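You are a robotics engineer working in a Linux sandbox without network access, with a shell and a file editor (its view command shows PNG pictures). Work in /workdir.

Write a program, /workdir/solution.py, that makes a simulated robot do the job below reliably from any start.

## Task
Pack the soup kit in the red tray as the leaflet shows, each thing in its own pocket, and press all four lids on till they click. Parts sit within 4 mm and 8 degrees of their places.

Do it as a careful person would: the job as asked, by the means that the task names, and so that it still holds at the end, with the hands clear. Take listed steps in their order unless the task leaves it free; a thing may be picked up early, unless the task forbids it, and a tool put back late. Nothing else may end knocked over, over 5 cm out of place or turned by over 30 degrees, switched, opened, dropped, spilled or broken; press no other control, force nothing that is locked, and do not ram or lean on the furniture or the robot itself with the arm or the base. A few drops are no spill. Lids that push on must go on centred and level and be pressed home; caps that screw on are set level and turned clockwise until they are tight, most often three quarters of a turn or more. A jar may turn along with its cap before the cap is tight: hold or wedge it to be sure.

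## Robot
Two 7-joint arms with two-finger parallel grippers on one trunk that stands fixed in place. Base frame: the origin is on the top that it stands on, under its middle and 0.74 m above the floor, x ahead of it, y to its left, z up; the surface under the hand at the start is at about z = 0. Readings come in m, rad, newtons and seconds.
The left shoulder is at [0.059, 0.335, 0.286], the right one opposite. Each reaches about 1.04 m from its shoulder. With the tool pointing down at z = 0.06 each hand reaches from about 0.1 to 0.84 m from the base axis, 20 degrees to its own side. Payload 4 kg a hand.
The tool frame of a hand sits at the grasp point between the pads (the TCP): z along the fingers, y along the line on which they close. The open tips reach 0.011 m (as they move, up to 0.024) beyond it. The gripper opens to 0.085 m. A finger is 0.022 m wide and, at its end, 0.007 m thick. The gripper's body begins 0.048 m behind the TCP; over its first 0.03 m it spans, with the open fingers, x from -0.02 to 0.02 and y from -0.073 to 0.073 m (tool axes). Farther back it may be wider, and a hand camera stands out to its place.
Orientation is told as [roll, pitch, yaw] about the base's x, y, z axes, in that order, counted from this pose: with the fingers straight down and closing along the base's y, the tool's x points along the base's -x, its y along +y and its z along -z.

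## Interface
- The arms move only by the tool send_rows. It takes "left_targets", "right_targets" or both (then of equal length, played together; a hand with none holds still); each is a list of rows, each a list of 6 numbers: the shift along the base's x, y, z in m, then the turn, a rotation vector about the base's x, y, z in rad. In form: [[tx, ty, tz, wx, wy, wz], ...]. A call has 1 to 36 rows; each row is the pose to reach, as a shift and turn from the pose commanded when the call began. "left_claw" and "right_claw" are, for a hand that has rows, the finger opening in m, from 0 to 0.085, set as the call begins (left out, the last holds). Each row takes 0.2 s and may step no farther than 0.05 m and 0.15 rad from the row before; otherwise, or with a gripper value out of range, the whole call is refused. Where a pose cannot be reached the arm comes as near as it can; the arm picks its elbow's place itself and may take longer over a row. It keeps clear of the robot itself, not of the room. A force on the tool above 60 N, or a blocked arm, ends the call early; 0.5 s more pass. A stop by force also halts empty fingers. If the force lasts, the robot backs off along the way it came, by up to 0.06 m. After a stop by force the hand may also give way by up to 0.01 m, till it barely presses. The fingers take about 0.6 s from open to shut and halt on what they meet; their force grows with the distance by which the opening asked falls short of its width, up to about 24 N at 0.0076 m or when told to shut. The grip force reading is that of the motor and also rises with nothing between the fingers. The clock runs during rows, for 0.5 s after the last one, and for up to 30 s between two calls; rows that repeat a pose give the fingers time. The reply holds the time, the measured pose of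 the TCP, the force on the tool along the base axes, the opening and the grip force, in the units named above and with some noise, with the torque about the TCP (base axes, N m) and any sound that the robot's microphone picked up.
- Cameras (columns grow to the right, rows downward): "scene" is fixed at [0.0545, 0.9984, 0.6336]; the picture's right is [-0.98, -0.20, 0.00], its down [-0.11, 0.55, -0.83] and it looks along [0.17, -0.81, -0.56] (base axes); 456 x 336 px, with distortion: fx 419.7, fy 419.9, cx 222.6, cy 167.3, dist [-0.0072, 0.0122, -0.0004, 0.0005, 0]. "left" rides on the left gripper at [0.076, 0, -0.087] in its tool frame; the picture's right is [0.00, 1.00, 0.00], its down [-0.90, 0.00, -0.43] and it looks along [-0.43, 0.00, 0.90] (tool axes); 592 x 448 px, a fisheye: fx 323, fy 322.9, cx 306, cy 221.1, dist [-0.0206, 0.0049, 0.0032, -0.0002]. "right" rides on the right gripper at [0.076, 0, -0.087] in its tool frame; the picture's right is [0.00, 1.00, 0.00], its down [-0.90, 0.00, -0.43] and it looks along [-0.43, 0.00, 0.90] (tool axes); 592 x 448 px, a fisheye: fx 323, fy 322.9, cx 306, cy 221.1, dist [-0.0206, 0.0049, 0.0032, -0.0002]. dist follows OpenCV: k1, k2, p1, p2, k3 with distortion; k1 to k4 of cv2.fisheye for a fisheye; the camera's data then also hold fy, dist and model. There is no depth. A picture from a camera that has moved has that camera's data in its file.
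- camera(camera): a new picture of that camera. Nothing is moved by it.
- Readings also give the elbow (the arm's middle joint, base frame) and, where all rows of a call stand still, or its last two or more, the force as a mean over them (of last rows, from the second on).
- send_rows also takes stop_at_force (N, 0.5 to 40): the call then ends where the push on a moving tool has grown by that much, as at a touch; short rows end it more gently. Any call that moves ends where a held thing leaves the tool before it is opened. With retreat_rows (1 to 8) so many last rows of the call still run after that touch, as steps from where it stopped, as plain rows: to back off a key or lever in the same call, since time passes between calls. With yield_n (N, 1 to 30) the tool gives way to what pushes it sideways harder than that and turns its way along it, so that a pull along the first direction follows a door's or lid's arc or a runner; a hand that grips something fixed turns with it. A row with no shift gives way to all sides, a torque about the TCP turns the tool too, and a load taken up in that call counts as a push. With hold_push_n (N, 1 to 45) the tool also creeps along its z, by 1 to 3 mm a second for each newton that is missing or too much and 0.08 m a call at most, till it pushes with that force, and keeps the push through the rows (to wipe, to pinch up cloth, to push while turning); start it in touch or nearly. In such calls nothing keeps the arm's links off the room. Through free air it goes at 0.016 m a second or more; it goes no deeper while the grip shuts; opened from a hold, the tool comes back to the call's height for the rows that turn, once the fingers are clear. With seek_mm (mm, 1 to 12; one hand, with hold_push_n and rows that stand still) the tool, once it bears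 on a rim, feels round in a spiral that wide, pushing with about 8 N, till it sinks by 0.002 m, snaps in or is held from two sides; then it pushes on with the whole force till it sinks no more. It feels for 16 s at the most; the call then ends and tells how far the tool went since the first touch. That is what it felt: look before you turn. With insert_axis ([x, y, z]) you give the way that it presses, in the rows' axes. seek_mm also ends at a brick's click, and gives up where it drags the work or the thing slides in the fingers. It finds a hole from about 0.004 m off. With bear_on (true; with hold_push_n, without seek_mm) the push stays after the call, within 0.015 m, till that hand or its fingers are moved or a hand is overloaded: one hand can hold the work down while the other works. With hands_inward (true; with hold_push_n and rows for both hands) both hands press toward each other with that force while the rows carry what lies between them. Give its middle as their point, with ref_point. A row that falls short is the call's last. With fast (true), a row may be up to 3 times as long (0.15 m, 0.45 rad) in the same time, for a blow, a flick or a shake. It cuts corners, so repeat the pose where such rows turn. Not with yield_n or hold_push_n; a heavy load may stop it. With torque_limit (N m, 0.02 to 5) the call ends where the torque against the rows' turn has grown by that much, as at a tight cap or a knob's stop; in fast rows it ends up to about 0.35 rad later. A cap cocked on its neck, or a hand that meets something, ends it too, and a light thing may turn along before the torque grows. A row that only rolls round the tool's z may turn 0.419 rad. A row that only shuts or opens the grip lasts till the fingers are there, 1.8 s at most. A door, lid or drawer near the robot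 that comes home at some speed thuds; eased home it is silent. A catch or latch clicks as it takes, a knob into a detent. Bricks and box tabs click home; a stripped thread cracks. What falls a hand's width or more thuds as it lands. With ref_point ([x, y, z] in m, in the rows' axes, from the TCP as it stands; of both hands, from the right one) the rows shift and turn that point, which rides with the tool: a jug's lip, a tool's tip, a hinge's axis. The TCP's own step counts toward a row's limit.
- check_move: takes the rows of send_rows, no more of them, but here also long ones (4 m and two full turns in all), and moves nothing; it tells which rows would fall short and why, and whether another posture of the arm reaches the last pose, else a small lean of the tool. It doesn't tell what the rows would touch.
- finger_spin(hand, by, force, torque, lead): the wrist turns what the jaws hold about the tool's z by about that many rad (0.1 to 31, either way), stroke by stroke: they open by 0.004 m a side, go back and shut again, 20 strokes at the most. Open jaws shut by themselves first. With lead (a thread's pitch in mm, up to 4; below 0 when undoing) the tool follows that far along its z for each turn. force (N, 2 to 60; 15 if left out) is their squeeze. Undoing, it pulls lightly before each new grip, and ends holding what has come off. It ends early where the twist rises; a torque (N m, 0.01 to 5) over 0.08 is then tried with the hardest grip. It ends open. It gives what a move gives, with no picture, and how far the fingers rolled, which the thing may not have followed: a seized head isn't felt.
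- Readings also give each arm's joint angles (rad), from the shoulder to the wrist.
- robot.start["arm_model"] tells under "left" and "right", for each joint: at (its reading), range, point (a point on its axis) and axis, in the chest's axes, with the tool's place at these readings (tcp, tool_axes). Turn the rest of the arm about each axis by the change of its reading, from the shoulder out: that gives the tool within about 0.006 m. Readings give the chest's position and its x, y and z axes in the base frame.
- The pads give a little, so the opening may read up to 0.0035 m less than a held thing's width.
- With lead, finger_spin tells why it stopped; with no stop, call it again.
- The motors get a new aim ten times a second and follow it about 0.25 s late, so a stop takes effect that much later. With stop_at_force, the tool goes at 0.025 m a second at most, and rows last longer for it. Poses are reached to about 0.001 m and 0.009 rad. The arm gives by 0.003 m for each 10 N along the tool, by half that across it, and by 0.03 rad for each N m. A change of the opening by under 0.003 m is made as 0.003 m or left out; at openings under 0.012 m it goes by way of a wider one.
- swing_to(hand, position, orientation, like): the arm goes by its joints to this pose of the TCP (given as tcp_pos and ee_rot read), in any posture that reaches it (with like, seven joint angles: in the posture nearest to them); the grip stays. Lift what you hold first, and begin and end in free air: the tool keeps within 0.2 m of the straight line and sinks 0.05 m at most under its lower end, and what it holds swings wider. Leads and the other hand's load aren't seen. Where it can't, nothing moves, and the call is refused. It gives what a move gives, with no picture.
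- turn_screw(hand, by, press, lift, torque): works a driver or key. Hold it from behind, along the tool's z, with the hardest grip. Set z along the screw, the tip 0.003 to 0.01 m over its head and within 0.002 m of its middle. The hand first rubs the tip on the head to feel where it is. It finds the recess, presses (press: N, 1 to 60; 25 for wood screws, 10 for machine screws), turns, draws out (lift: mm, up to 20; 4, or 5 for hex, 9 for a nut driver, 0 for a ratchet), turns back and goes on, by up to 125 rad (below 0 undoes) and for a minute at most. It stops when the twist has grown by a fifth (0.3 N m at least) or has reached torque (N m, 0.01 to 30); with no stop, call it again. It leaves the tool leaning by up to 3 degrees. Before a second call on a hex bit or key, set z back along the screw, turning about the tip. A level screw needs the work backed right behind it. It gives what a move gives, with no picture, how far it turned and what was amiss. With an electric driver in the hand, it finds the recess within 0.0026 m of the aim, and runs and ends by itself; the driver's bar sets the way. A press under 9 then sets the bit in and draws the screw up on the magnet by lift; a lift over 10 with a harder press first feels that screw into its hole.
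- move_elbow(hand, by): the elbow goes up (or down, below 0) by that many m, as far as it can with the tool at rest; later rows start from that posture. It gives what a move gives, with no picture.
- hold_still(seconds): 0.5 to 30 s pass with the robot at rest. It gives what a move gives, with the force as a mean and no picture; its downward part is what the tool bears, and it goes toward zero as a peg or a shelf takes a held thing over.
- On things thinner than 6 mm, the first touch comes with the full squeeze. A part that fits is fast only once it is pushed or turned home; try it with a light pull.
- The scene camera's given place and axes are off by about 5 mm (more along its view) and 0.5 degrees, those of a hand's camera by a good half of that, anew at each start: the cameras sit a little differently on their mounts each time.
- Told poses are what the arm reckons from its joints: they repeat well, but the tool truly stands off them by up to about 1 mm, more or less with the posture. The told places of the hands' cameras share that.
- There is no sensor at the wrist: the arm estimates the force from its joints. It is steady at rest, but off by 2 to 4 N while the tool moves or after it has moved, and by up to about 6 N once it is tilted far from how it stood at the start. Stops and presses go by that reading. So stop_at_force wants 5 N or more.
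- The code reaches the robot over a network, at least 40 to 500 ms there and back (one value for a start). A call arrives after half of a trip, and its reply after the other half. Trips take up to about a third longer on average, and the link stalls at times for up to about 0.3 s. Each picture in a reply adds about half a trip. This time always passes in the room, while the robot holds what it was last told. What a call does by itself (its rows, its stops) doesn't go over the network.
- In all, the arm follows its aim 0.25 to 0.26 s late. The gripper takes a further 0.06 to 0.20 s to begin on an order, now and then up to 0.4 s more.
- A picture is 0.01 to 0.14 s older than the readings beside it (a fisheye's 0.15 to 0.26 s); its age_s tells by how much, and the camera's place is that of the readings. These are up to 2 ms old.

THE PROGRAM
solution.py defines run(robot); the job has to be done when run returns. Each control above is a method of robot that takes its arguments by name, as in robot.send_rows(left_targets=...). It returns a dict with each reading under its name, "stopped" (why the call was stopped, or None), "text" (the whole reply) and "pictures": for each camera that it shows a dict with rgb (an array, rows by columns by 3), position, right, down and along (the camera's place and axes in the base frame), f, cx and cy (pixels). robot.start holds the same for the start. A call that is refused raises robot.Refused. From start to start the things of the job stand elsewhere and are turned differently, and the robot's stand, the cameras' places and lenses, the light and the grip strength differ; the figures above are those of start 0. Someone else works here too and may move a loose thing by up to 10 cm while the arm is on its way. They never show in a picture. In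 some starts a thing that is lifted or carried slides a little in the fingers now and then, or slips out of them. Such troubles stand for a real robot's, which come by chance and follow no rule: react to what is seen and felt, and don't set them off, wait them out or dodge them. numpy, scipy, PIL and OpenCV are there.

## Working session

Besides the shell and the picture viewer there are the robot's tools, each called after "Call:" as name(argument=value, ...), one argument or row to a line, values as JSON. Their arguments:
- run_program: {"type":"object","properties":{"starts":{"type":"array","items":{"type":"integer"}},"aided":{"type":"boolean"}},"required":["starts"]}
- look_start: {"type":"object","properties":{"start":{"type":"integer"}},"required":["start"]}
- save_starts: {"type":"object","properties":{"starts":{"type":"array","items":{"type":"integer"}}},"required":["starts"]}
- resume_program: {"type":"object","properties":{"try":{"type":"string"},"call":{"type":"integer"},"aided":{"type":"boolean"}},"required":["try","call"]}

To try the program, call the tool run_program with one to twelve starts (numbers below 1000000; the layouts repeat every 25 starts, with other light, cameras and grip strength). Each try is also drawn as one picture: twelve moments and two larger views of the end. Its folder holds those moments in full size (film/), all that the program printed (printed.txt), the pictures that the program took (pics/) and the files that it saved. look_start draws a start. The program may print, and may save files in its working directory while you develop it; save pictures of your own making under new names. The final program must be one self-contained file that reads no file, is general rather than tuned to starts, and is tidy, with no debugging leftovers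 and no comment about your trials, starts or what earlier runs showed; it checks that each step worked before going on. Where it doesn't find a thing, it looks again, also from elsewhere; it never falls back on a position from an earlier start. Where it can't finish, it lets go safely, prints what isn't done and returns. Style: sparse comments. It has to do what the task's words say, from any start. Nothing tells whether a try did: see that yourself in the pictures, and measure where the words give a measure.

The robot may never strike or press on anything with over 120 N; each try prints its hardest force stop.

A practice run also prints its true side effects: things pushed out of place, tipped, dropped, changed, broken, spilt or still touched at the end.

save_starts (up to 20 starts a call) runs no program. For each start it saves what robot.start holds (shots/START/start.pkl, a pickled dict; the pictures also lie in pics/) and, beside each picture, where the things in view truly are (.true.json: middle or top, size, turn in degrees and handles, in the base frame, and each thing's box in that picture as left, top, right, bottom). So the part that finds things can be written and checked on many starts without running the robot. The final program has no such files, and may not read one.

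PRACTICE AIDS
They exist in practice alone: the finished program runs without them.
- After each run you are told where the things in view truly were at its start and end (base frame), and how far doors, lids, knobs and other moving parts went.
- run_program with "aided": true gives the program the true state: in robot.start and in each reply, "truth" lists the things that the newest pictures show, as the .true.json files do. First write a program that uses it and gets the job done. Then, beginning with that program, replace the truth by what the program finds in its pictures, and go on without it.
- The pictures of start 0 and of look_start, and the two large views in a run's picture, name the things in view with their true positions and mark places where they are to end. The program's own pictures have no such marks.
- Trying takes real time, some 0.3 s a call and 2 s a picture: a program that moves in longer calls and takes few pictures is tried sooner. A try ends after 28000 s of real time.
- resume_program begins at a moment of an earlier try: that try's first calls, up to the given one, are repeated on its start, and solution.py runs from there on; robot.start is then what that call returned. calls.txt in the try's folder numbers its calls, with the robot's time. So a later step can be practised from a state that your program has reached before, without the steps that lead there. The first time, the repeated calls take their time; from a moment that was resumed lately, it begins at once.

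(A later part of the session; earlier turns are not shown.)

View /workdir/tmp/o.png

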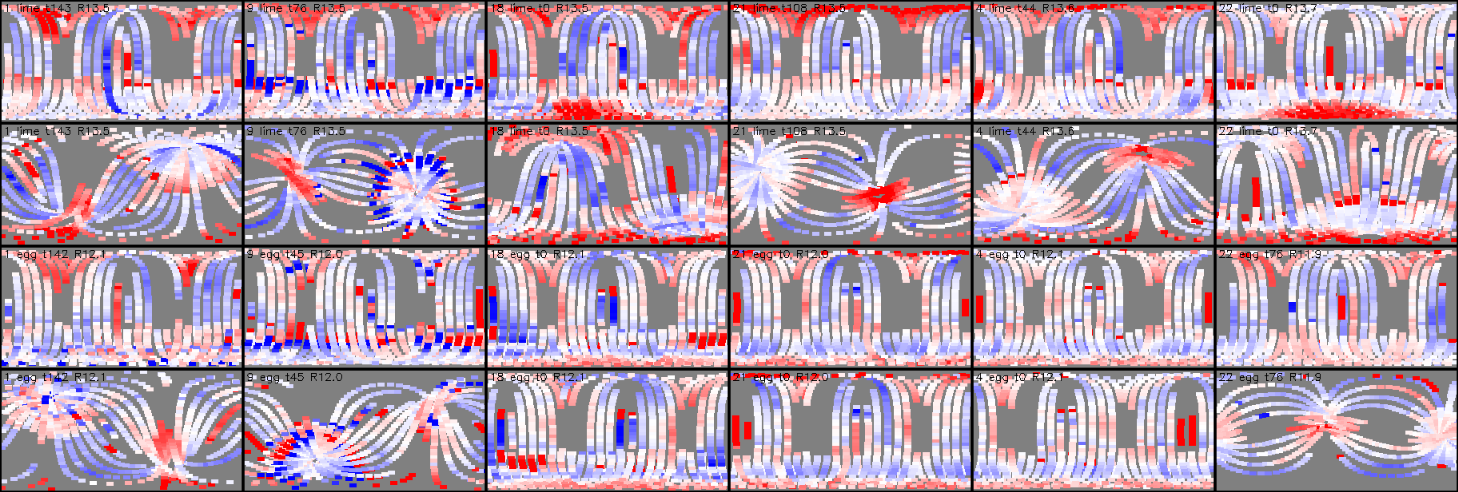

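```bash
cd /workdir && ls && ls src tmp runs | head -150 && wc -l src/*
```

```text
log.txt
pics
runs
shots
solution.py
src
start0
texts.txt
tmp
views.jsonl
runs:
002_start1
004_start0
005_start3
006_start3
007_start0
007_start8
008_start10
008_start17
008_start18
008_start2
008_start21
008_start22
008_start5
008_start9
009_start0
010_start0
011_start0
012_start0
013_start0
014_start0
015_start27
015_start33
015_start38
015_start44
015_start47
015_start49
016_start0
017_start0
018_start0
019_start0
020_start0
021_start0
022_start0
023_start0
024_start0
025_start0
026_start0
027_start1
028_start1
028_start2
028_start6
028_start7
029_start1
029_start10
029_start2
029_start21
029_start3
029_start6
029_start7
029_start9
030_start32
030_start6
030_start7
031_start1
031_start32
031_start6
031_start7
031_start9
032_start9
033_start6
033_start9
034_start6
034_start9
035_start6
035_start9
036_start1
036_start6
036_start9
037_start21
038_start21
039_start6
040_start6
041_start6
042_start6
043_start12
043_start14
044_start11
044_start13
044_start15
044_start16
044_start19
044_start3
044_start4
044_start9
045_start1
045_start14
045_start18
045_start21
045_start22
045_start4
045_start9
046_start100
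046_start101
046_start102
046_start105
046_start106
046_start107
046_start108
046_start110
046_start112
046_start114
046_start117
046_start118
047_start1
047_start18
047_start21
047_start22
047_start4
047_start9

src:
a_base.py
b_hand.py
c_things.py
d_world.py
e_plan.py
f_job.py

tmp:
_S.py
a.py
b.py
ba.py
c.py
cam.py
cov.py
data.py
dbg.py
det.log
det.py
dev.py
e1.py
e2.py
e3.py
e4.py
e5.py
ed.py
g1.py
g2.py
g3.py
g4.py
g5.py
g6.py
g7.py
g8.py
last.py
lib0.py
lib1.py
m0.png
  292 src/a_base.py
  125 src/b_hand.py
  143 src/c_things.py
  251 src/d_world.py
  184 src/e_plan.py
  398 src/f_job.py
 1393 total
```

```bash
cd /workdir && cat src/a_base.py src/b_hand.py
```

```text
"""Packs the soup kit into the red tray in the leaflet's order and presses the four lids on."""
from dataclasses import dataclass, replace
from functools import lru_cache

import cv2
import numpy as np
from scipy.ndimage import binary_fill_holes, distance_transform_edt, map_coordinates, maximum_filter
from scipy.optimize import least_squares
from scipy.spatial.transform import Rotation

PI = np.pi
UP = np.array([0.0, 0.0, 1.0])
DOWN_TOOL = np.diag([-1.0, 1.0, -1.0])


def turn(vector):
    return Rotation.from_rotvec(vector).as_matrix()


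def yawed(angle):
    return turn(np.multiply.outer(angle, UP))


def pitched(angle):
    return turn(np.multiply.outer(angle, [0.0, 1.0, 0.0]))


def tool_axes(yaw, pitch=0.0):
    return yawed(yaw) @ pitched(pitch) @ DOWN_TOOL


def dot(a, b):
    return np.einsum("...i,...i", a, b)


def length(v):
    return np.sqrt(dot(v, v))


def unit(v):
    return v / (length(v)[..., None] + 1e-12)


def wrap(angle, period=2 * PI):
    return (angle + period / 2) % period - period / 2


def heading(axes):
    return np.arctan2(axes[..., 1, 0], axes[..., 0, 0])


def ring(count):
    a = np.arange(count) * 2 * PI / count
    return np.c_[np.cos(a), np.sin(a), np.zeros(count)]


# ---------------------------------------------------------------- the gripper

CAMERA_AT = np.array([0.076, 0.0, -0.087])


def tip_reach(opening):
    return min(0.024, np.sqrt(0.05715 ** 2 - (opening / 2 - 0.0049) ** 2) - 0.032)


def box_points(lo, hi, step):
    axes = [np.linspace(a, b, int(np.ceil((b - a) / step)) + 1) for a, b in zip(lo, hi)]
    p = np.stack(np.meshgrid(*axes), -1).reshape(-1, 3)
    return p[(np.isclose(p, lo) | np.isclose(p, hi)).any(1)]


@lru_cache(None)
def finger_parts(opening_mm):
    """Surface points of the fingers' parts, in the tool frame."""
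    half, tip = opening_mm / 2000, tip_reach(opening_mm / 1000)

    def link(a, b):
        ends = np.linspace([0, *a], [0, *b], 7)
        return (ends[:, None] + box_points([-0.019, -0.006, -0.006], [0.019, 0.006, 0.006], 0.013)).reshape(-1, 3)

    parts = [box_points([-0.011, half, tip - 0.038], [0.011, half + 0.0075, tip], 0.0045),
             box_points([-0.0075, half + 0.0075, tip - 0.042], [0.0075, half + 0.014, tip - 0.006], 0.004),
             link((half + 0.007, tip - 0.046), (0.013, -0.078)),
             link((half + 0.026, tip - 0.052), (0.060 + half * 0.15, tip - 0.099))]
    return parts + [p * [1, -1, 1] for p in parts]


@lru_cache(None)
def fingers(*openings):
    return np.vstack([part for opening in openings for part in finger_parts(round(opening * 1000))])


PALM = box_points([-0.02, -0.04, -0.095], [0.02, 0.04, -0.048], 0.014)
BODY = np.vstack([PALM,
                  box_points([-0.057, -0.026, -0.116], [-0.03, 0.026, -0.074], 0.014),
                  box_points([0.06, -0.022, -0.115], [0.1, 0.022, -0.078], 0.014),
                  box_points([0.04, -0.046, -0.162], [0.09, 0.046, -0.138], 0.024),
                  *[ring(16) * 0.042 - UP * z for z in np.arange(0.095, 0.36, 0.035)]])


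# ---------------------------------------------------------------- pictures


MAT_COLOUR = np.array([85.0, 120.0, 96.0])
SLOPE_UNIT = 1 / 8192
OPPONENTS = np.array([[1 / 3, 1, 0.5], [1 / 3, -1, 0.5], [1 / 3, 0, -1]], np.float32)


def sample(image, uv):
    flat = uv.reshape(-1, 2).astype(np.float32)
    rows = np.resize(flat, (-(-len(flat) // 1024), 1024, 2))
    out = cv2.remap(image, rows, None, cv2.INTER_LINEAR).reshape(-1, *image.shape[2:])
    return out[:len(flat)].reshape(uv.shape[:-1] + image.shape[2:]).astype(np.float32)


def tones(rgb):
    """Brightness, red against green and yellow against blue, on a log scale."""
    return np.log(rgb + 25) @ OPPONENTS


class View:
    """A hand camera's picture, white-balanced on the mat, with the fingers masked out."""

    def __init__(self, picture, hand):
        self.hand, self.tcp, self.tool = hand, hand.pos, hand.axes
        self.told_pos = np.array(picture["position"], float)
        self.told_axes = Rotation.from_matrix([picture[k] for k in ("right", "down", "along")]).as_matrix()
        self.focal = np.array([picture["f"], picture["fy"]])
        self.centre = np.array([picture["cx"], picture["cy"]])
        self.dist = np.r_[np.array(picture["dist"])[3::-1], 1.0]
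        self.mount(hand.mount)

        rgb = cv2.GaussianBlur(picture["rgb"].astype(np.float32), (0, 0), 0.8)
        r, g, b = np.moveaxis(rgb, 2, 0)
        mat = rgb[(g > 1.3 * r) & (g > 1.12 * b) & (b > 0.85 * r) & (g > 45)]
        if len(mat) > 15000:
            hand.gain = MAT_COLOUR / np.median(mat, 0)
        rgb *= hand.gain
        self.rgb = cv2.convertScaleAbs(rgb)
        soft = cv2.GaussianBlur(rgb, (0, 0), 0.6) @ OPPONENTS * np.float32([1, 2.5, 2.5])
        light = cv2.GaussianBlur(soft[..., 0], (0, 0), 8)[..., None] + 25
        self.slope = [np.int16(cv2.Sobel(soft, cv2.CV_32F, *d, scale=1 / 8) / light / SLOPE_UNIT) for d in ((1, 0), (0, 1))]

        hidden = np.zeros(rgb.shape[:2], np.uint8)
        for part in finger_parts(round(hand.opening * 1000)) + [PALM]:
            uv = self.project(self.tcp + part @ self.tool.T)
            cv2.fillConvexPoly(hidden, cv2.convexHull(uv.astype(np.int32)), 1)
        v, u = np.indices(hidden.shape)
        hidden[np.hypot(u - self.centre[0], v - self.centre[1]) > 325] = 1
        hidden[[0, -1]] = hidden[:, [0, -1]] = 1
        self.free = 1 - cv2.dilate(hidden, np.ones((7, 7)))

    def mount(self, error):
        self.pos = self.told_pos + error[:3] @ self.told_axes
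        self.axes = turn(error[3:6]) @ self.told_axes

    def project(self, points):
        q = (points - self.pos) @ self.axes.T
        r = np.sqrt(q[..., 0] ** 2 + q[..., 1] ** 2) + 1e-9
        angle = np.arctan2(r, q[..., 2])
        return q[..., :2] * (angle * np.polyval(self.dist, angle ** 2) / r)[..., None] * self.focal + self.centre

    def across(self, points, tangents):
        """Pixels of edge points, and the edges' normals in the picture."""
        uv = self.project(points)
        t = unit(self.project(points + 0.0005 * tangents) - uv)
        return uv, np.stack([-t[..., 1], t[..., 0]], -1)

    def colours(self, points):
        uv = self.project(points)
        return sample(self.rgb, uv), sample(self.free, uv) > 0


def steepness(view, points):
    ray = view.pos - points
    return (ray[..., 2] ** 2 / dot(ray, ray)) ** 5 / ray[..., 2] ** 2


class Grid:
    """A level raster over the work area."""

    def __init__(self, lo, hi, step):
        self.lo, self.step = np.array(lo, float), step
        self.xy = np.stack(np.meshgrid(*[np.arange(a, b, step) for a, b in zip(lo, hi)], indexing="ij"), -1)

    def at(self, z):
        return np.dstack([self.xy, np.broadcast_to(z, self.xy.shape[:2])])

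    def mosaic(self, views, z):
        """Mean colours at height z, steep near views counting most, and where any view reaches."""
        points = self.at(z)
        total, weight = np.zeros(points.shape), np.zeros(points.shape[:2])
        for view in views:
            rgb, free = view.colours(points)
            w = free * steepness(view, points)
            total += rgb * w[..., None]
            weight += w
        return (total / (weight[..., None] + 1e-9)).astype(np.float32), weight > 0.1

    def patches(self, mask):
        count, labels = cv2.connectedComponents(mask.astype(np.uint8))
        return [self.xy[labels == k] for k in range(1, count)]


AREA = Grid((0.02, -0.54), (0.72, 0.8), 0.002)


def rectangle(xy):
    """Middle, heading of the short side, and (short, long) size of the smallest rectangle round points."""
    middle, size, degrees = cv2.minAreaRect((xy * 1000).astype(np.float32))
    yaw = np.radians(degrees) + (PI / 2 if size[0] > size[1] else 0)
    return np.array(middle) / 1000, wrap(yaw, PI), np.sort(size) / 1000


def opened(mask, size):
    return cv2.morphologyEx(mask.astype(np.uint8), cv2.MORPH_OPEN, cv2.getStructuringElement(cv2.MORPH_ELLIPSE, (size, size)))


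def closed(mask, size):
    return cv2.morphologyEx(mask.astype(np.uint8), cv2.MORPH_CLOSE, cv2.getStructuringElement(cv2.MORPH_ELLIPSE, (size, size)))


# ---------------------------------------------------------------- the tray

MAT_TOP = 0.010
FLOOR, POCKET_TOP, RIM = MAT_TOP + 0.003, MAT_TOP + 0.011, MAT_TOP + 0.041
TRAY_HALF = np.array([0.085, 0.110])
WALL = 0.002


def placed(local, pose):
    return local @ yawed(pose[2]).T + [pose[0], pose[1], 0.0]


def tray_outline(view, pose, span):
    """Finds the rim's outer edge near where pose puts it: (tray points, pixels, normals, share found)."""
    eye = (view.pos - [pose[0], pose[1], 0]) @ yawed(pose[2])
    local, tangents = [], []
    for out in ring(4).round():
        along = np.cross(UP, out)
        reach, extent = abs(out[:2]) @ TRAY_HALF, abs(along[:2]) @ TRAY_HALF - 0.008
        if eye @ out < reach - 0.02:  # a wall seen edge-on is too thin to measure
            local.append(out * reach + UP * RIM + np.linspace(-extent, extent, 50)[:, None] * along)
            tangents.append(np.tile(along, (50, 1)))
    local, tangents = np.vstack(local), np.vstack(tangents) @ yawed(pose[2]).T
    uv, normal = view.across(placed(local, pose), tangents)
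    steps = np.arange(-span, span + 0.1, 0.25)
    line = uv[:, None] + steps[:, None] * normal[:, None]
    rgb = sample(view.rgb, line)
    profile = rgb @ [1, -1.6, 0]
    fall = profile[:, :-4] - profile[:, 4:]
    peak = fall.argmax(1)
    w = np.clip(fall - fall.max(1, keepdims=True) / 2, 0, None) * (abs(np.arange(fall.shape[1]) - peak[:, None]) < 12)
    offset = w @ steps[2:-2] / (w.sum(1) + 1e-9)
    free = sample(view.free, line).all(1)
    found = free & (rgb[:, 0, 0] > rgb[:, 0, 1] + 6) & (profile[:, -1] < np.minimum(profile[:, 0] - 35, -30))
    return local[found], (uv + offset[:, None] * normal)[found], normal[found], found.sum() / max(free.sum(), 40)


def fit_tray(views, pose, calibrate=False):
    """Refines the tray's pose, and with calibrate the mount of the views' camera. None if it isn't there."""
    hand = views[0].hand
    start = np.r_[pose, hand.mount]
    x, free = start.copy(), len(start) if calibrate else 3

    def misses(head):
        full = np.r_[head, x[free:]]
        out = [(full - start)[:3] * 60, full[3:9] * 100, full[9:] * 10]
        for view, (local, uv, normal, _) in zip(views, outlines):
            if calibrate:
                view.mount(full[3:])
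            out.append(((view.project(placed(local, full[:3])) - uv) * normal).sum(1) + full[9])
        return np.concatenate(out)

    for span in (22, 12, 6, 5):
        outlines = [tray_outline(view, x[:3], span) for view in views]
        x[:free] = least_squares(misses, x[:free], loss="soft_l1", f_scale=0.3, x_scale=0.001).x
    if max(o[3] for o in outlines) < 0.5 or np.median(abs(misses(x[:free])[10:])) > 1.2:
        return None
    hand.mount = x[3:]
    return x[:3]


def find_tray(views):
    rgb, seen = AREA.mosaic(views, RIM - 0.015)
    best, pose = 0.82, None
    for xy in AREA.patches(opened(binary_fill_holes(closed(seen & (rgb[..., 0] > 1.9 * rgb[..., 1]), 5)), 9)):
        middle, yaw, size = rectangle(xy)
        filled = len(xy) * AREA.step ** 2 / size.prod()
        if (abs(size - 2 * TRAY_HALF) < 0.035).all() and filled > best:
            best, pose = filled, np.r_[middle, yaw]
    return pose
# ---------------------------------------------------------------- the arms

SHOULDER = np.array([0.06, 0.33, 0.2858])
UPPER_ARM, FOREARM, WRIST = 0.4208, 0.3143, 0.3095
JOINT_LOW = np.array([-3.05, -2.19, -3.05, 0.04, -3.05, -2.04, -3.05])
JOINT_HIGH = np.array([3.05, 2.19, 3.05, 2.49, 3.05, 2.04, 3.05])


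class Trouble(Exception):
    """A step did not go as planned."""


class Hand:
    def __init__(self, robot, name):
        self.robot, self.name, self.side = robot, name, 1 if name == "left" else -1
        self.shoulder = SHOULDER * [1, self.side, 1]
        self.mount, self.gain = np.zeros(7), np.ones(3)
        self.clicked = False
        self.read(robot.start)

    def read(self, reply):
        keys = "tcp_pos", "ee_rot", "force", "joint angles", "opening", "finger_force"
        self.pos, rpy, self.force, self.joints, self.opening, self.pinch = (np.array(reply[f"{self.name}_{key}"]) for key in keys)
        self.axes = Rotation.from_euler("xyz", rpy).as_matrix() @ DOWN_TOOL
        self.clicked |= "snap" in reply["text"]
        return reply

    def posture(self, pos, axes):
        """Joint angles with the elbow up."""
        wrist = pos - WRIST * axes[:, 2] - self.shoulder
        azimuth = np.arctan2(wrist[1], wrist[0])
        bend = np.arccos(np.clip((wrist @ wrist - UPPER_ARM ** 2 - FOREARM ** 2) / (2 * UPPER_ARM * FOREARM), -1, 1))
        lean = (np.arctan2(np.hypot(*wrist[:2]), wrist[2])
                - np.arctan2(FOREARM * np.sin(bend), UPPER_ARM + FOREARM * np.cos(bend)))
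        a, b, c = Rotation.from_matrix((yawed(azimuth) @ pitched(lean + bend)).T @ axes @ yawed(PI)).as_euler("ZYZ")
        if abs(a) > PI / 2:
            a, b, c = wrap(a + PI), -b, wrap(c + PI)
        return np.array([-self.side * azimuth, lean, 0, bend, self.side * a, b, self.side * c])

    def slack(self, pos, axes):
        """How far the joints stay from their limits, the wrist from lying straight and the arm from the other one."""
        joints = self.posture(pos, axes)
        reach, other = (pos - WRIST * axes[:, 2] - self.shoulder)[:2], self.shoulder[:2] * [0, -2]
        apart = length(other - reach * np.clip(other @ reach / (reach @ reach), 0, 1))
        return min(np.min(joints - JOINT_LOW), np.min(JOINT_HIGH - joints), joints[5] - 0.2, 4 * (apart - 0.105))

    def way(self, start, end, step, turn_step=0.11):
        """Poses from start to end, turning the way round that the wrist's range allows."""
        ends = []
        for pos, axes in (start, end):
            side = np.cross(-UP, axes[:, 2])
            lean = unit(side) * np.arctan2(length(side), -axes[2, 2])
            joints = self.posture(pos, axes)
            rough = -self.side * (joints[0] + joints[6]) - PI
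            ends.append(np.r_[pos, lean, rough + wrap(heading(turn(-lean) @ axes @ DOWN_TOOL) - rough)])
        d = ends[1] - ends[0]
        x = np.linspace(*ends, int(2 + max(length(d[:3]) / step, (length(d[3:6]) + abs(d[6])) / turn_step)))[1:]
        return x[:, :3], turn(x[:, 3:6]) @ yawed(x[:, 6]) @ DOWN_TOOL

    def send(self, rows, claw=None, **options):
        """Plays rows and tells whether a touch ended them."""
        options[f"{self.name}_targets"] = rows.tolist()
        if claw is not None:
            options[f"{self.name}_claw"] = float(claw)
        stopped = self.read(self.robot.send_rows(**options))["stopped"]
        if stopped and rows.any() and "as much as was asked" not in stopped:
            raise Trouble(stopped)
        return bool(stopped)

    def move(self, pos, axes=None, step=0.025, **options):
        places, turns = self.way((self.pos, self.axes), (pos, self.axes if axes is None else axes), step)
        for k in range(0, len(places), 24):
            rows = np.c_[places[k:k + 24] - self.pos, Rotation.from_matrix(turns[k:k + 24] @ self.axes.T).as_rotvec()]
            if self.send(np.vstack([rows, rows[-1]]), **options):
                return False
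        return True

    def slide(self, pos):
        shifts = np.linspace(0, pos - self.pos, 12)
        self.send(np.c_[shifts, 0 * shifts])

    def settle(self, pos, axes, tolerance=0.0005):
        for _ in range(6):
            if length((self.pos - pos) * [1, 1, 0.4]) < tolerance and abs(heading(self.axes @ axes.T)) < 0.005:
                break
            self.move(pos, axes, step=0.005)

    def lower(self, pos, axes, step=0.002):
        """Feels its way to pos and tells whether it got there. A stop only counts when it repeats."""
        for attempt in range(6):
            before = self.pos
            if self.move(pos, axes, step, stop_at_force=6) or attempt and length(self.pos - before) < 0.001:
                break
        return self.pos[2] - pos[2] < 0.0015

    def pause(self):
        self.send(np.zeros((1, 6)))

    def grip(self, opening):
        self.send(np.zeros((5, 6)), claw=opening)

    def clasp(self, force, narrowest):
        """Shuts by the smallest steps that the gripper makes, till the pads press with this force."""
        for step in (0.0022, 0.0026, 0.0028, 0.0028):
            self.grip(self.opening - step)
            readings = [self.pinch]
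            for _ in range(2):
                self.pause()
                readings.append(self.pinch)
            self.pinch = np.mean(readings)
            if self.pinch > force or self.opening < narrowest:
                break

    def swing(self, pos, axes):
        orientation = Rotation.from_matrix(axes @ DOWN_TOOL).as_euler("xyz").tolist()
        self.read(self.robot.swing_to(hand=self.name, position=pos.tolist(), orientation=orientation,
                                      like=self.posture(pos, axes).tolist()))

    def raise_elbow(self):
        if abs(self.joints[2]) > 0.3:
            self.read(self.robot.move_elbow(hand=self.name, by=0.2))

    def look(self):
        self.pause()
        return View(self.robot.camera(camera=self.name)["pictures"][self.name], self)
```

```bash
cd /workdir && cat src/c_things.py src/d_world.py
```

```text
# ---------------------------------------------------------------- the things


@dataclass(eq=False)
class Kind:
    """Half sizes, the inset of rounded edges and the depths past the middle that the fingertips may reach are in mm.

    Colours are tones of the top's middle, the top's rim and the rest.
    """
    name: str
    form: str
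    half: tuple
    middle: tuple = None
    rim: tuple = None
    rest: tuple = None
    depths: tuple = (5, 3.5)
    taper: float = 1.0
    soft: bool = False
    inset: float = 0.0

    def __post_init__(self):
        self.half = np.array(self.half) / 1000
        self.width = 2 * self.half[1]
        corners = np.array([[1, 1, 0], [-1, 1, 0], [-1, -1, 0], [1, -1, 0]]) if self.form == "box" else ring(28)
        top = (corners + UP) * self.half
        foot = top * [self.taper, self.taper, -1]
        onward = np.roll(top, -1, 0) - top
        side = unit(np.cross(top - foot, -onward))
        up = np.tile(UP, (len(top), 1))
        level = 1 if self.form != "box" else 7 if self.width < 0.1 else 30
        lines = [(top, onward, up, side, level), (foot, onward * self.taper, -up, side, level),
                 (foot, top - foot, side, np.roll(side, 1, 0), int(self.half[2] / 0.003))]
        edges = [(start + run * (k + 0.5) / count, unit(run), a, b)
                 for start, run, a, b, count in lines for k in range(count)]
        self.points, self.tangents, self.face_a, self.face_b = map(np.vstack, zip(*edges))
        self.corners = np.vstack([top, foot])
        self.visible = self.points * (1 - self.inset / 1000 / self.half)
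        patches = [(top * [0.45, 0.45, 0.9], up, self.middle), (top * [0.95, 0.95, 1], up, self.rim),
                   ((top + foot + onward) / 2, side, self.rest), (foot * [0.5, 0.5, 1], -up, self.rest)]
        self.patches = [patch for patch in patches if patch[2]]


CREAM, FRIED = (5.25, 0.04, 0.1), (5.07, 0.26, 0.66)
BLACK_BALL = Kind("black ball", "ball", (14, 14, 13), (4.5, 0.01, 0.04))
WHITE_BALL = Kind("white ball", "ball", (14.2, 14.2, 13), CREAM)
LIME = Kind("lime", "ball", (13.3, 13.3, 13), (4.62, -0.32, 0.52))
EGG = Kind("egg", "ball", (11.6, 11.6, 11.5), (4.59, 0.28, 0.37))
TOFU = Kind("tofu", "box", (15, 15, 12), FRIED, rest=FRIED, depths=(2, -1, -4), soft=True, inset=1.1)
DUMPLING = Kind("dumpling", "round", (15, 15, 14), (5.15, 0.12, 0.2), (5.0, 0.08, 0.5), (5.0, 0.1, 0.58),
                depths=(5, 2, -1), taper=0.86, soft=True)
WHITE_POT = Kind("white pot", "round", (20.5, 20.5, 13), (4.64, 0.79, 0.58), (5.15, 0.03, 0.03), depths=(3, 0, -3), taper=0.85)
YELLOW_POT = Kind("yellow pot", "round", (20.5, 20.5, 13), (4.62, 0.34, 0.57), (4.88, 0.13, 0.6), depths=(3, 0, -3), taper=0.85)
BLUE_POT = Kind("blue pot", "round", (20.5, 20.5, 13), CREAM, (4.87, -0.22, -0.3), depths=(3, 0, -3), taper=0.85)
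POT_LID = Kind("pot lid", "round", (23, 23, 4.5), depths=(2.8, 1.5, 0))
HANDLE = Kind("tray lid", "box", (35, 11, 10.5), (5.3, 0, 0), depths=(6.5,), inset=1.1)
LEAFLET = Kind("leaflet", "box", (150, 210, 1))
MAT = Kind("mat", "box", (158, 358.5, 0.1))


@dataclass(eq=False)
class Thing:
    kind: Kind
    pos: np.ndarray
    axes: np.ndarray
    score: float = 0.0

    @property
    def tilt(self):
        return np.arccos(np.clip(self.axes[2, 2], -1, 1))


def outline(kind, pos, axes, eye):
    """Edge points, tangents and weights of a thing at many poses, as seen from the eye."""
    if kind.form == "ball":
        ray = unit(pos - eye)[:, None]
        a = unit(np.cross(ray, [0.6, 0.8, 0.0]))
        b = np.cross(ray, a)
        c, s = ring(40).T[:2, :, None]
        return pos[:, None] + kind.half[0] * (a * c + b * s), b * c - a * s, np.ones((len(pos), 40))
    to_eye = (eye - pos)[:, None] @ axes - kind.points
    a, b = (dot(to_eye, face) > 0 for face in (kind.face_a, kind.face_b))
    crease = dot(kind.face_a, kind.face_b) < 0.8
    weight = (a != b) + 0.6 * ((a == b) & crease & (a | (kind is POT_LID)))
    turned = axes.transpose(0, 2, 1)
    return pos[:, None] + kind.visible @ turned, kind.tangents @ turned, weight


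def edge_match(kind, pos, axes, views):
    """How well the pictures' edges follow the outline, from 0 to 1, for many poses."""
    total, count = np.zeros(len(pos)), 1e-6
    for view in views:
        points, tangents, weight = outline(kind, pos, axes, view.pos)
        used = weight > 0
        uv, normal = view.across(points[used], tangents[used])
        du, dv = (sample(slope, uv) * SLOPE_UNIT for slope in view.slope)
        across = length(du * normal[:, :1] + dv * normal[:, 1:])
        along = length(dv * normal[:, :1] - du * normal[:, 1:])
        strength = np.zeros(weight.shape)
        strength[used] = (across - along) / (across + (0.015 if kind in (POT_LID, WHITE_BALL) else 0.03))
        weight[used] *= sample(view.free, uv)
        total, count = total + (strength * weight).sum(1), count + weight.sum(1)
    return total / np.maximum(count, 15 * len(views))


def fit(thing, views, spread, frame=np.eye(3), rest=None, rounds=9):
    """Searches round the thing's pose; spread is in mm and degrees along the frame's axes."""
    random = np.random.default_rng(0)
    sigma = np.array(spread) * np.repeat([0.001, PI / 180], 3)
    mean, cov = np.zeros(6), np.diag(sigma ** 2)

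    def poses(x):
        pos, axes = thing.pos + x[:, :3] @ frame.T, turn(x[:, 3:] @ frame.T) @ thing.axes
        if rest:
            pos[:, 2] = rest(thing.kind, pos, axes) + x[:, 2]
        return pos, axes

    for _ in range(rounds):
        x = random.multivariate_normal(mean, cov, 24 * np.count_nonzero(sigma) + 8)
        x[0] = mean
        score = edge_match(thing.kind, *poses(x), views) - 0.002 * ((x / (sigma + 1e-6)) ** 2).sum(1)
        best = x[np.argsort(-score)[:len(x) // 8]]
        mean, cov = best.mean(0), 0.25 * cov + 0.9 * np.cov(best.T)
    pos, axes = poses(mean[None])
    return Thing(thing.kind, pos[0], axes[0], edge_match(thing.kind, pos, axes, views)[0])


def colour_miss(thing, views, over=np.max):
    """How far the colours seen are from the kind's own, from 0 to 1."""
    kind, misses = thing.kind, []
    for points, normals, colour in kind.patches:
        seen = []
        for view in views:
            if kind.form == "ball":
                at, facing = thing.pos + ring(8) * kind.half * 0.55, True
            else:
                at = thing.pos + points @ thing.axes.T
                facing = normals @ thing.axes.T @ unit(view.pos - thing.pos) > 0.35
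            rgb, free = view.colours(at)
            seen += list(tones(rgb[free & facing]))
        if len(seen) > 3:
            square = (((np.array(seen) - colour) / [0.45, 0.13, 0.16]) ** 2).sum(1)
            misses.append(np.median(square / (square + 6)))
    return over(misses) if misses else 0.3 * bool(kind.patches)
# ---------------------------------------------------------------- the table

POCKETS = [(WHITE_POT, 48, 74), (YELLOW_POT, 48, 16), (BLUE_POT, 48, -42),
           (POT_LID, 48, 74), (POT_LID, 48, 16), (POT_LID, 48, -42),
           (WHITE_BALL, -60, 84), (WHITE_BALL, -60, 42), (WHITE_BALL, -60, 0),
           (BLACK_BALL, -18, 84), (BLACK_BALL, -18, 42), (BLACK_BALL, -18, 0),
           (TOFU, -58, -84), (TOFU, -58, -42), (DUMPLING, -12, -84), (DUMPLING, -12, -42),
           (LIME, 31, -86), (EGG, 65, -86), (HANDLE, 0, 0)]
SEAT_HEIGHT = {POT_LID: 0.024, HANDLE: 0.052}
COVER_HALF = np.array([0.112, 0.087, 0.0055])
POSTS = [(0.06, 0.33), (0.06, -0.33), (0.0, 0.0)]
BACK_WALL = 0.70


def block(points, centre, axes, half, rounded=False):
    """Signed distance to a box, or to a cylinder round the box's z."""
    q = abs((points - centre) @ axes) - half
    if rounded:
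        q = np.stack([np.hypot(q[..., 0] + half[0], q[..., 1] + half[1]) - half[0], q[..., 2]], -1)
    return length(np.maximum(q, 0)) + np.minimum(q.max(-1), 0)


def distance_to(thing, points):
    if thing.kind.form == "ball":
        return length(points - thing.pos) - thing.kind.half[0]
    return block(points, thing.pos, thing.axes, thing.kind.half, thing.kind.form == "round")


def depth_in(xy, middle, yaw, half):
    """How far points lie inside a rectangle."""
    return (half - abs((xy[..., :2] - middle) @ yawed(yaw)[:2, :2])).min(-1)


def find_mat(views):
    """Middle, heading and half size of the green mat."""
    rgb, seen = AREA.mosaic(views, MAT_TOP)
    _, red, yellow = np.moveaxis(tones(rgb), -1, 0)
    green = AREA.at(MAT_TOP)[opened(closed(seen & (red < -0.12) & (yellow > -0.2), 3), 19) > 0][::7]
    if len(green) < 500:
        raise Trouble("the mat is not in sight")
    frames = yawed(np.radians(np.arange(-90, 90, 0.5)))
    low, high = np.percentile(green @ frames, [0.2, 99.8], axis=1)
    k = abs((high - low) / 2 - MAT.half).sum(1).argmin()
    mat = fit(Thing(MAT, frames[k] @ (low[k] + high[k]) / 2, frames[k]), views[::2], (3, 3, 0, 0, 0, 0.5))
    return mat.pos[:2], heading(mat.axes), MAT.half[:2]


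class World:
    """What is known of the table: mat, tray, leaflet, cloth, the loose things and the packed ones."""

    def __init__(self, views, tray, packed):
        self.loose, self.strays, self.packed = [], [], packed
        self.set_tray(tray)
        self.mat = find_mat(views)
        self.leaflet = self.find_leaflet(views)

        rgb, seen = AREA.mosaic(views, 0.03)
        points = AREA.at(0.0)
        heap = seen & (tones(rgb)[..., 1] > 0.3) & (self.in_tray(points) < -0.03) & (self.to_leaflet(points) > 0.03)
        heap = opened(closed(heap, 5), 25) | closed(heap, 5) & cv2.dilate(opened(heap, 25), np.ones((21, 21)))
        self.cloth = (distance_transform_edt(1 - heap) - distance_transform_edt(heap)).astype(np.float32) * AREA.step

    def set_tray(self, pose):
        self.tray = pose
        self.seats = [Thing(kind, placed(np.array([x / 1000, y / 1000, FLOOR + SEAT_HEIGHT.get(kind, kind.half[2])]), pose),
                            yawed(pose[2] + PI / 2)) for kind, x, y in POCKETS]

    def find_leaflet(self, views):
        middle, yaw, half = self.mat
        lean = pitched(-PI / 3)
        x, y, turned = (a.ravel() for a in np.meshgrid(np.arange(0, 0.035, 0.003), np.arange(-0.1, 0.1, 0.002),
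                                                       yaw + np.array([-0.04, -0.02, 0, 0.02, 0.04])))
        axes = yawed(turned) @ lean
        pos = placed(np.c_[half[0] + x, y, 0 * x], [*middle, yaw]) + axes[:, :, 0] * LEAFLET.half[0] + UP * 0.003
        best = np.concatenate([edge_match(LEAFLET, pos[k:k + 300], axes[k:k + 300], views[::2]) for k in range(0, len(pos), 300)]).argmax()
        return Thing(LEAFLET, pos[best], axes[best])

    def to_leaflet(self, points):
        depth = 0.08
        sheet = self.leaflet
        return block(points, sheet.pos - depth * sheet.axes[:, 2], sheet.axes, LEAFLET.half + [0, 0.002, depth])

    def to_fixtures(self, points):
        cloth = map_coordinates(self.cloth, np.moveaxis(points[..., :2] - AREA.lo, -1, 0) / AREA.step, order=1, mode="nearest")
        z = points[..., 2]
        posts = [length(points[..., :2] - xy) - 0.05 for xy in POSTS]
        return np.min([self.to_leaflet(points), np.maximum(cloth + 0.25 * (z - 0.03), z - 0.13), BACK_WALL - points[..., 0], *posts], 0)

    def in_tray(self, points):
        return depth_in(points, self.tray[:2], self.tray[2], TRAY_HALF)

    def ground(self, points, margin=0.0, floor=FLOOR):
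        z = np.where(self.in_tray(points) > 0, floor, MAT_TOP * (depth_in(points, *self.mat) > -margin))
        for handle in self.of(HANDLE):
            on_top = depth_in(points, handle.pos[:2], heading(handle.axes), COVER_HALF[:2]) > -margin
            z = np.where(on_top, handle.pos[2] - HANDLE.half[2], z)
        return z

    def rest(self, kind, pos, axes):
        """Heights at which things at these places and turns lie on the ground."""
        if kind.form == "ball":
            return self.ground(pos, 0.005) + kind.half[2]
        if kind is HANDLE:
            return MAT_TOP + 2 * COVER_HALF[2] + kind.half[2]
        points = kind.points @ np.swapaxes(axes, -1, -2)
        return (self.ground(pos[..., None, :] + points, -0.001) - points[..., 2]).max(-1)

    def of(self, kind):
        return [thing for thing in self.loose if thing.kind is kind]

    def covered(self):
        return any(self.in_tray(handle.pos) > -0.085 and handle.pos[2] > 0.04 for handle in self.of(HANDLE))

    def things(self):
        return self.loose + self.strays + [self.seats[index] for index in self.packed]

    def height_of(self, points):
        return np.min(points[:, 2] - self.ground(points, 0.003, POCKET_TOP))

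    def room_round(self, points, without=None):
        """Least distance of points from the tray's walls and from the things."""
        low = points[points[:, 2] < 0.085]
        if not len(low):
            return 0.03
        middle = low[low[:, 2].argmin()]
        depth = self.in_tray(low)
        wall = np.maximum(depth - WALL if self.in_tray(middle) > 0 else -depth, low[:, 2] - RIM)
        near = [thing for thing in self.things() if thing is not without and length(thing.pos - middle) < 0.14]
        return min([wall.min()] + [distance_to(thing, low).min() for thing in near])

    def free_spots(self, near):
        """A few clear places on the mat, the handiest first."""
        points = AREA.at(MAT_TOP + 0.01)[::5, ::5].reshape(-1, 3)
        gaps = [depth_in(points, *self.mat) + 0.01, -self.in_tray(points), self.to_fixtures(points) - 0.04]
        gaps += [distance_to(thing, points) for thing in self.loose if thing is not near]
        gaps += [0.01 - depth_in(points, handle.pos[:2], heading(handle.axes), COVER_HALF[:2]) for handle in self.of(HANDLE)]
        reach = np.array([length(points[:, :2] - SHOULDER[:2] * [1, side]) for side in (1, -1)])
        cost = (length(points - near.pos) + length(points[:, :2] - self.tray[:2]) + abs(points[:, 0] - 0.36)
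                - 25 * np.minimum(np.min(gaps, 0), 0.05) + (abs(reach - 0.48).min(0) > 0.19))
        spots = []
        for _ in range(3):
            spots.append(points[cost.argmin()])
            cost[length(points - spots[-1]) < 0.05] = np.inf
        return spots

    def best_views(self, views, pos, count=4):
        """The nearest and steepest views with a clear sight of a place."""
        def worth(view):
            sight = np.linspace(pos, view.pos, 24)[3:]
            in_view = view.colours(pos + ring(8) * 0.024)[1].mean() - 0.7
            return in_view * unit(view.pos - pos)[2] ** 2 / length(view.pos - pos) * (self.to_fixtures(sight).min() > 0.01)

        return [view for view in sorted(views, key=worth, reverse=True)[:count] if worth(view) > 0]

    def spots(self, views, grid, height, shapes):
        """Places where the views show one of the level outlines at this height, the clearest first."""
        points = grid.at(cv2.blur(self.ground(grid.at(0.0)), (7, 7)) + height)
        total, weight = 0j, 0.1
        for view in views:
            rgb, free = view.colours(points)
            dx, dy = np.gradient(tones(rgb), axis=(0, 1))
            doubled = dot(dx + 1j * dy, dx + 1j * dy)
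            w = cv2.erode(free.astype(np.float32), None) * steepness(view, points)
            total, weight = total + w * doubled / (abs(doubled) + 0.02 ** 2), weight + w
        scores = []
        for kind, yaw in shapes:
            patch = Grid((-0.04, -0.04), (0.041, 0.041), grid.step).at(0.0)
            distance = block(patch, 0, yawed(yaw), kind.half + UP, kind.form != "box")
            dx, dy = np.gradient(distance)
            kernel = np.exp(-(distance / 0.002) ** 2 + 2j * np.arctan2(dy, dx))
            scores.append(sum(cv2.filter2D(part(total / weight), -1, part(kernel) / abs(kernel).sum())
                              for part in (np.real, np.imag)))
        score = np.max(scores, 0)
        peaks = (score == maximum_filter(score, 15)) & (score > 0.36) & (self.to_fixtures(points) > 0.005)
        order = np.argsort(-score[peaks])
        return points[peaks][order], np.argmax(scores, 0)[peaks][order]

    def find_handle(self, views, grid):
        shapes = [(HANDLE, yaw) for yaw in np.arange(-8, 8) * PI / 16]
        guesses = [self.judge(Thing(HANDLE, spot, yawed(shapes[k][1])), self.best_views(views, spot), (3, 3, 0, 0, 0, 4))
                   for spot, k in zip(*self.spots(views, grid, 0.03, shapes))
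                   if self.in_tray(spot) < -0.04 and self.best_views(views, spot)]
        return [handle for handle in sorted(guesses, key=by_score)[-1:] if handle.score > 0.3]

    def judge(self, thing, views, spread, resting=True, doubt=0.0):
        thing = fit(thing, views, spread, rest=resting and self.rest)
        thing.score -= 0.6 * colour_miss(thing, views) + doubt
        return thing

    def identify(self, kind, spot, views):
        """The best pose of this kind of thing near a spot: flat, leaning on an edge, or on its side."""
        def posed(axes):
            return Thing(kind, np.r_[spot[:2], self.rest(kind, spot, axes)], axes)

        rough = [colour_miss(posed(axes), views, np.min) for axes in [np.eye(3), pitched(PI)][:1 + kind.soft]]
        if min(rough) > 0.5:
            return Thing(kind, spot, np.eye(3), -1)
        spin = 12 * (kind.form == "box")
        starts = yawed(np.arange(4) * PI / 8) if spin else [np.eye(3)]
        best = max((self.judge(posed(axes), views, (3, 3, 0, 0, 0, spin)) for axes in starts), key=by_score)
        if self.in_tray(spot) > 0:
            lean = 10 * (kind.form != "ball")
            raised = [replace(posed(axes), pos=best.pos + 0.007 * UP) for axes in starts]
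            best = max([best] + [self.judge(thing, views, (3, 3, 5, lean, lean, spin), False, 0.03) for thing in raised], key=by_score)
            best.score -= 0.3 * (kind is POT_LID)  # an empty pocket looks much like a clear lid
        if kind.form == "ball":
            return best
        rim = ring(24) * (length(kind.corners[0, :2]) + 0.004)
        heights = self.ground(best.pos + rim)
        others = []
        if np.ptp(heights) > 0.005:
            lean = turn(0.4 * unit(np.cross((heights - heights.mean()) @ rim, UP)))
            others += [self.judge(posed(lean @ axes), views, (3, 3, 2.5, 7, 7, spin)) for axes in starts]
            others.append(self.judge(best, views, (2, 2, 6, 0, 0, 0)))
        if kind.soft and best.score < 0.5:
            others += [self.judge(posed(yawed(a) @ pitched(PI / 2)), views, (3, 3, 0, 0, 0, 15)) for a in np.arange(8) * PI / 4]
            others.append(self.judge(posed(pitched(PI) @ best.axes), views, (3, 3, 0, 0, 0, spin)))
        return max([best] + [replace(thing, score=thing.score - 0.02 - 0.08 * (thing.tilt > 3)) for thing in others], key=by_score)

    def detect(self, views, grid, kinds):
        """The things that the views show in the grid, at most as many as are listed in kinds."""
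        spots = []
        for spot in np.vstack([self.spots(views, grid, height, [(kind, 0) for kind in pair])[0]
                               for height, pair in ((0.024, (DUMPLING, BLUE_POT)), (0.011, (LIME, POT_LID)))]):
            if all(length(spot[:2] - other[:2]) > 0.006 for other, _ in spots):
                spots.append((spot, self.best_views(views, spot)))
        found, kinds = [], list(kinds)

        def free(pos):
            return all(distance_to(thing, pos) > 0.007 for thing in found + self.things())

        # A filling can pass for a white ball and any round thing for a lid, so these come last.
        for group in ([k for k in dict.fromkeys(kinds) if k not in (WHITE_BALL, POT_LID)], [WHITE_BALL], [POT_LID]):
            guesses = [self.identify(kind, spot, near) for spot, near in spots if near and free(spot)
                       for kind in group if kind in kinds]
            for thing in sorted(guesses, key=by_score, reverse=True):
                if thing.kind in kinds and thing.score > 0.25 and free(thing.pos):
                    kinds.remove(thing.kind)
                    found.append(thing)
        return found

    def note_strays(self, view, pos):
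        """Looks round a place for things that someone has put there since the survey."""
        self.strays = []
        kinds = [thing.kind for thing in self.loose if thing.kind not in SEAT_HEIGHT]
        found = self.detect([view], Grid(pos[:2] - 0.08, pos[:2] + 0.08, 0.002), kinds)
        self.strays = [thing for thing in found if thing.score > 0.4 and self.in_tray(thing.pos) < -0.005]


def by_score(thing):
    return thing.score
```

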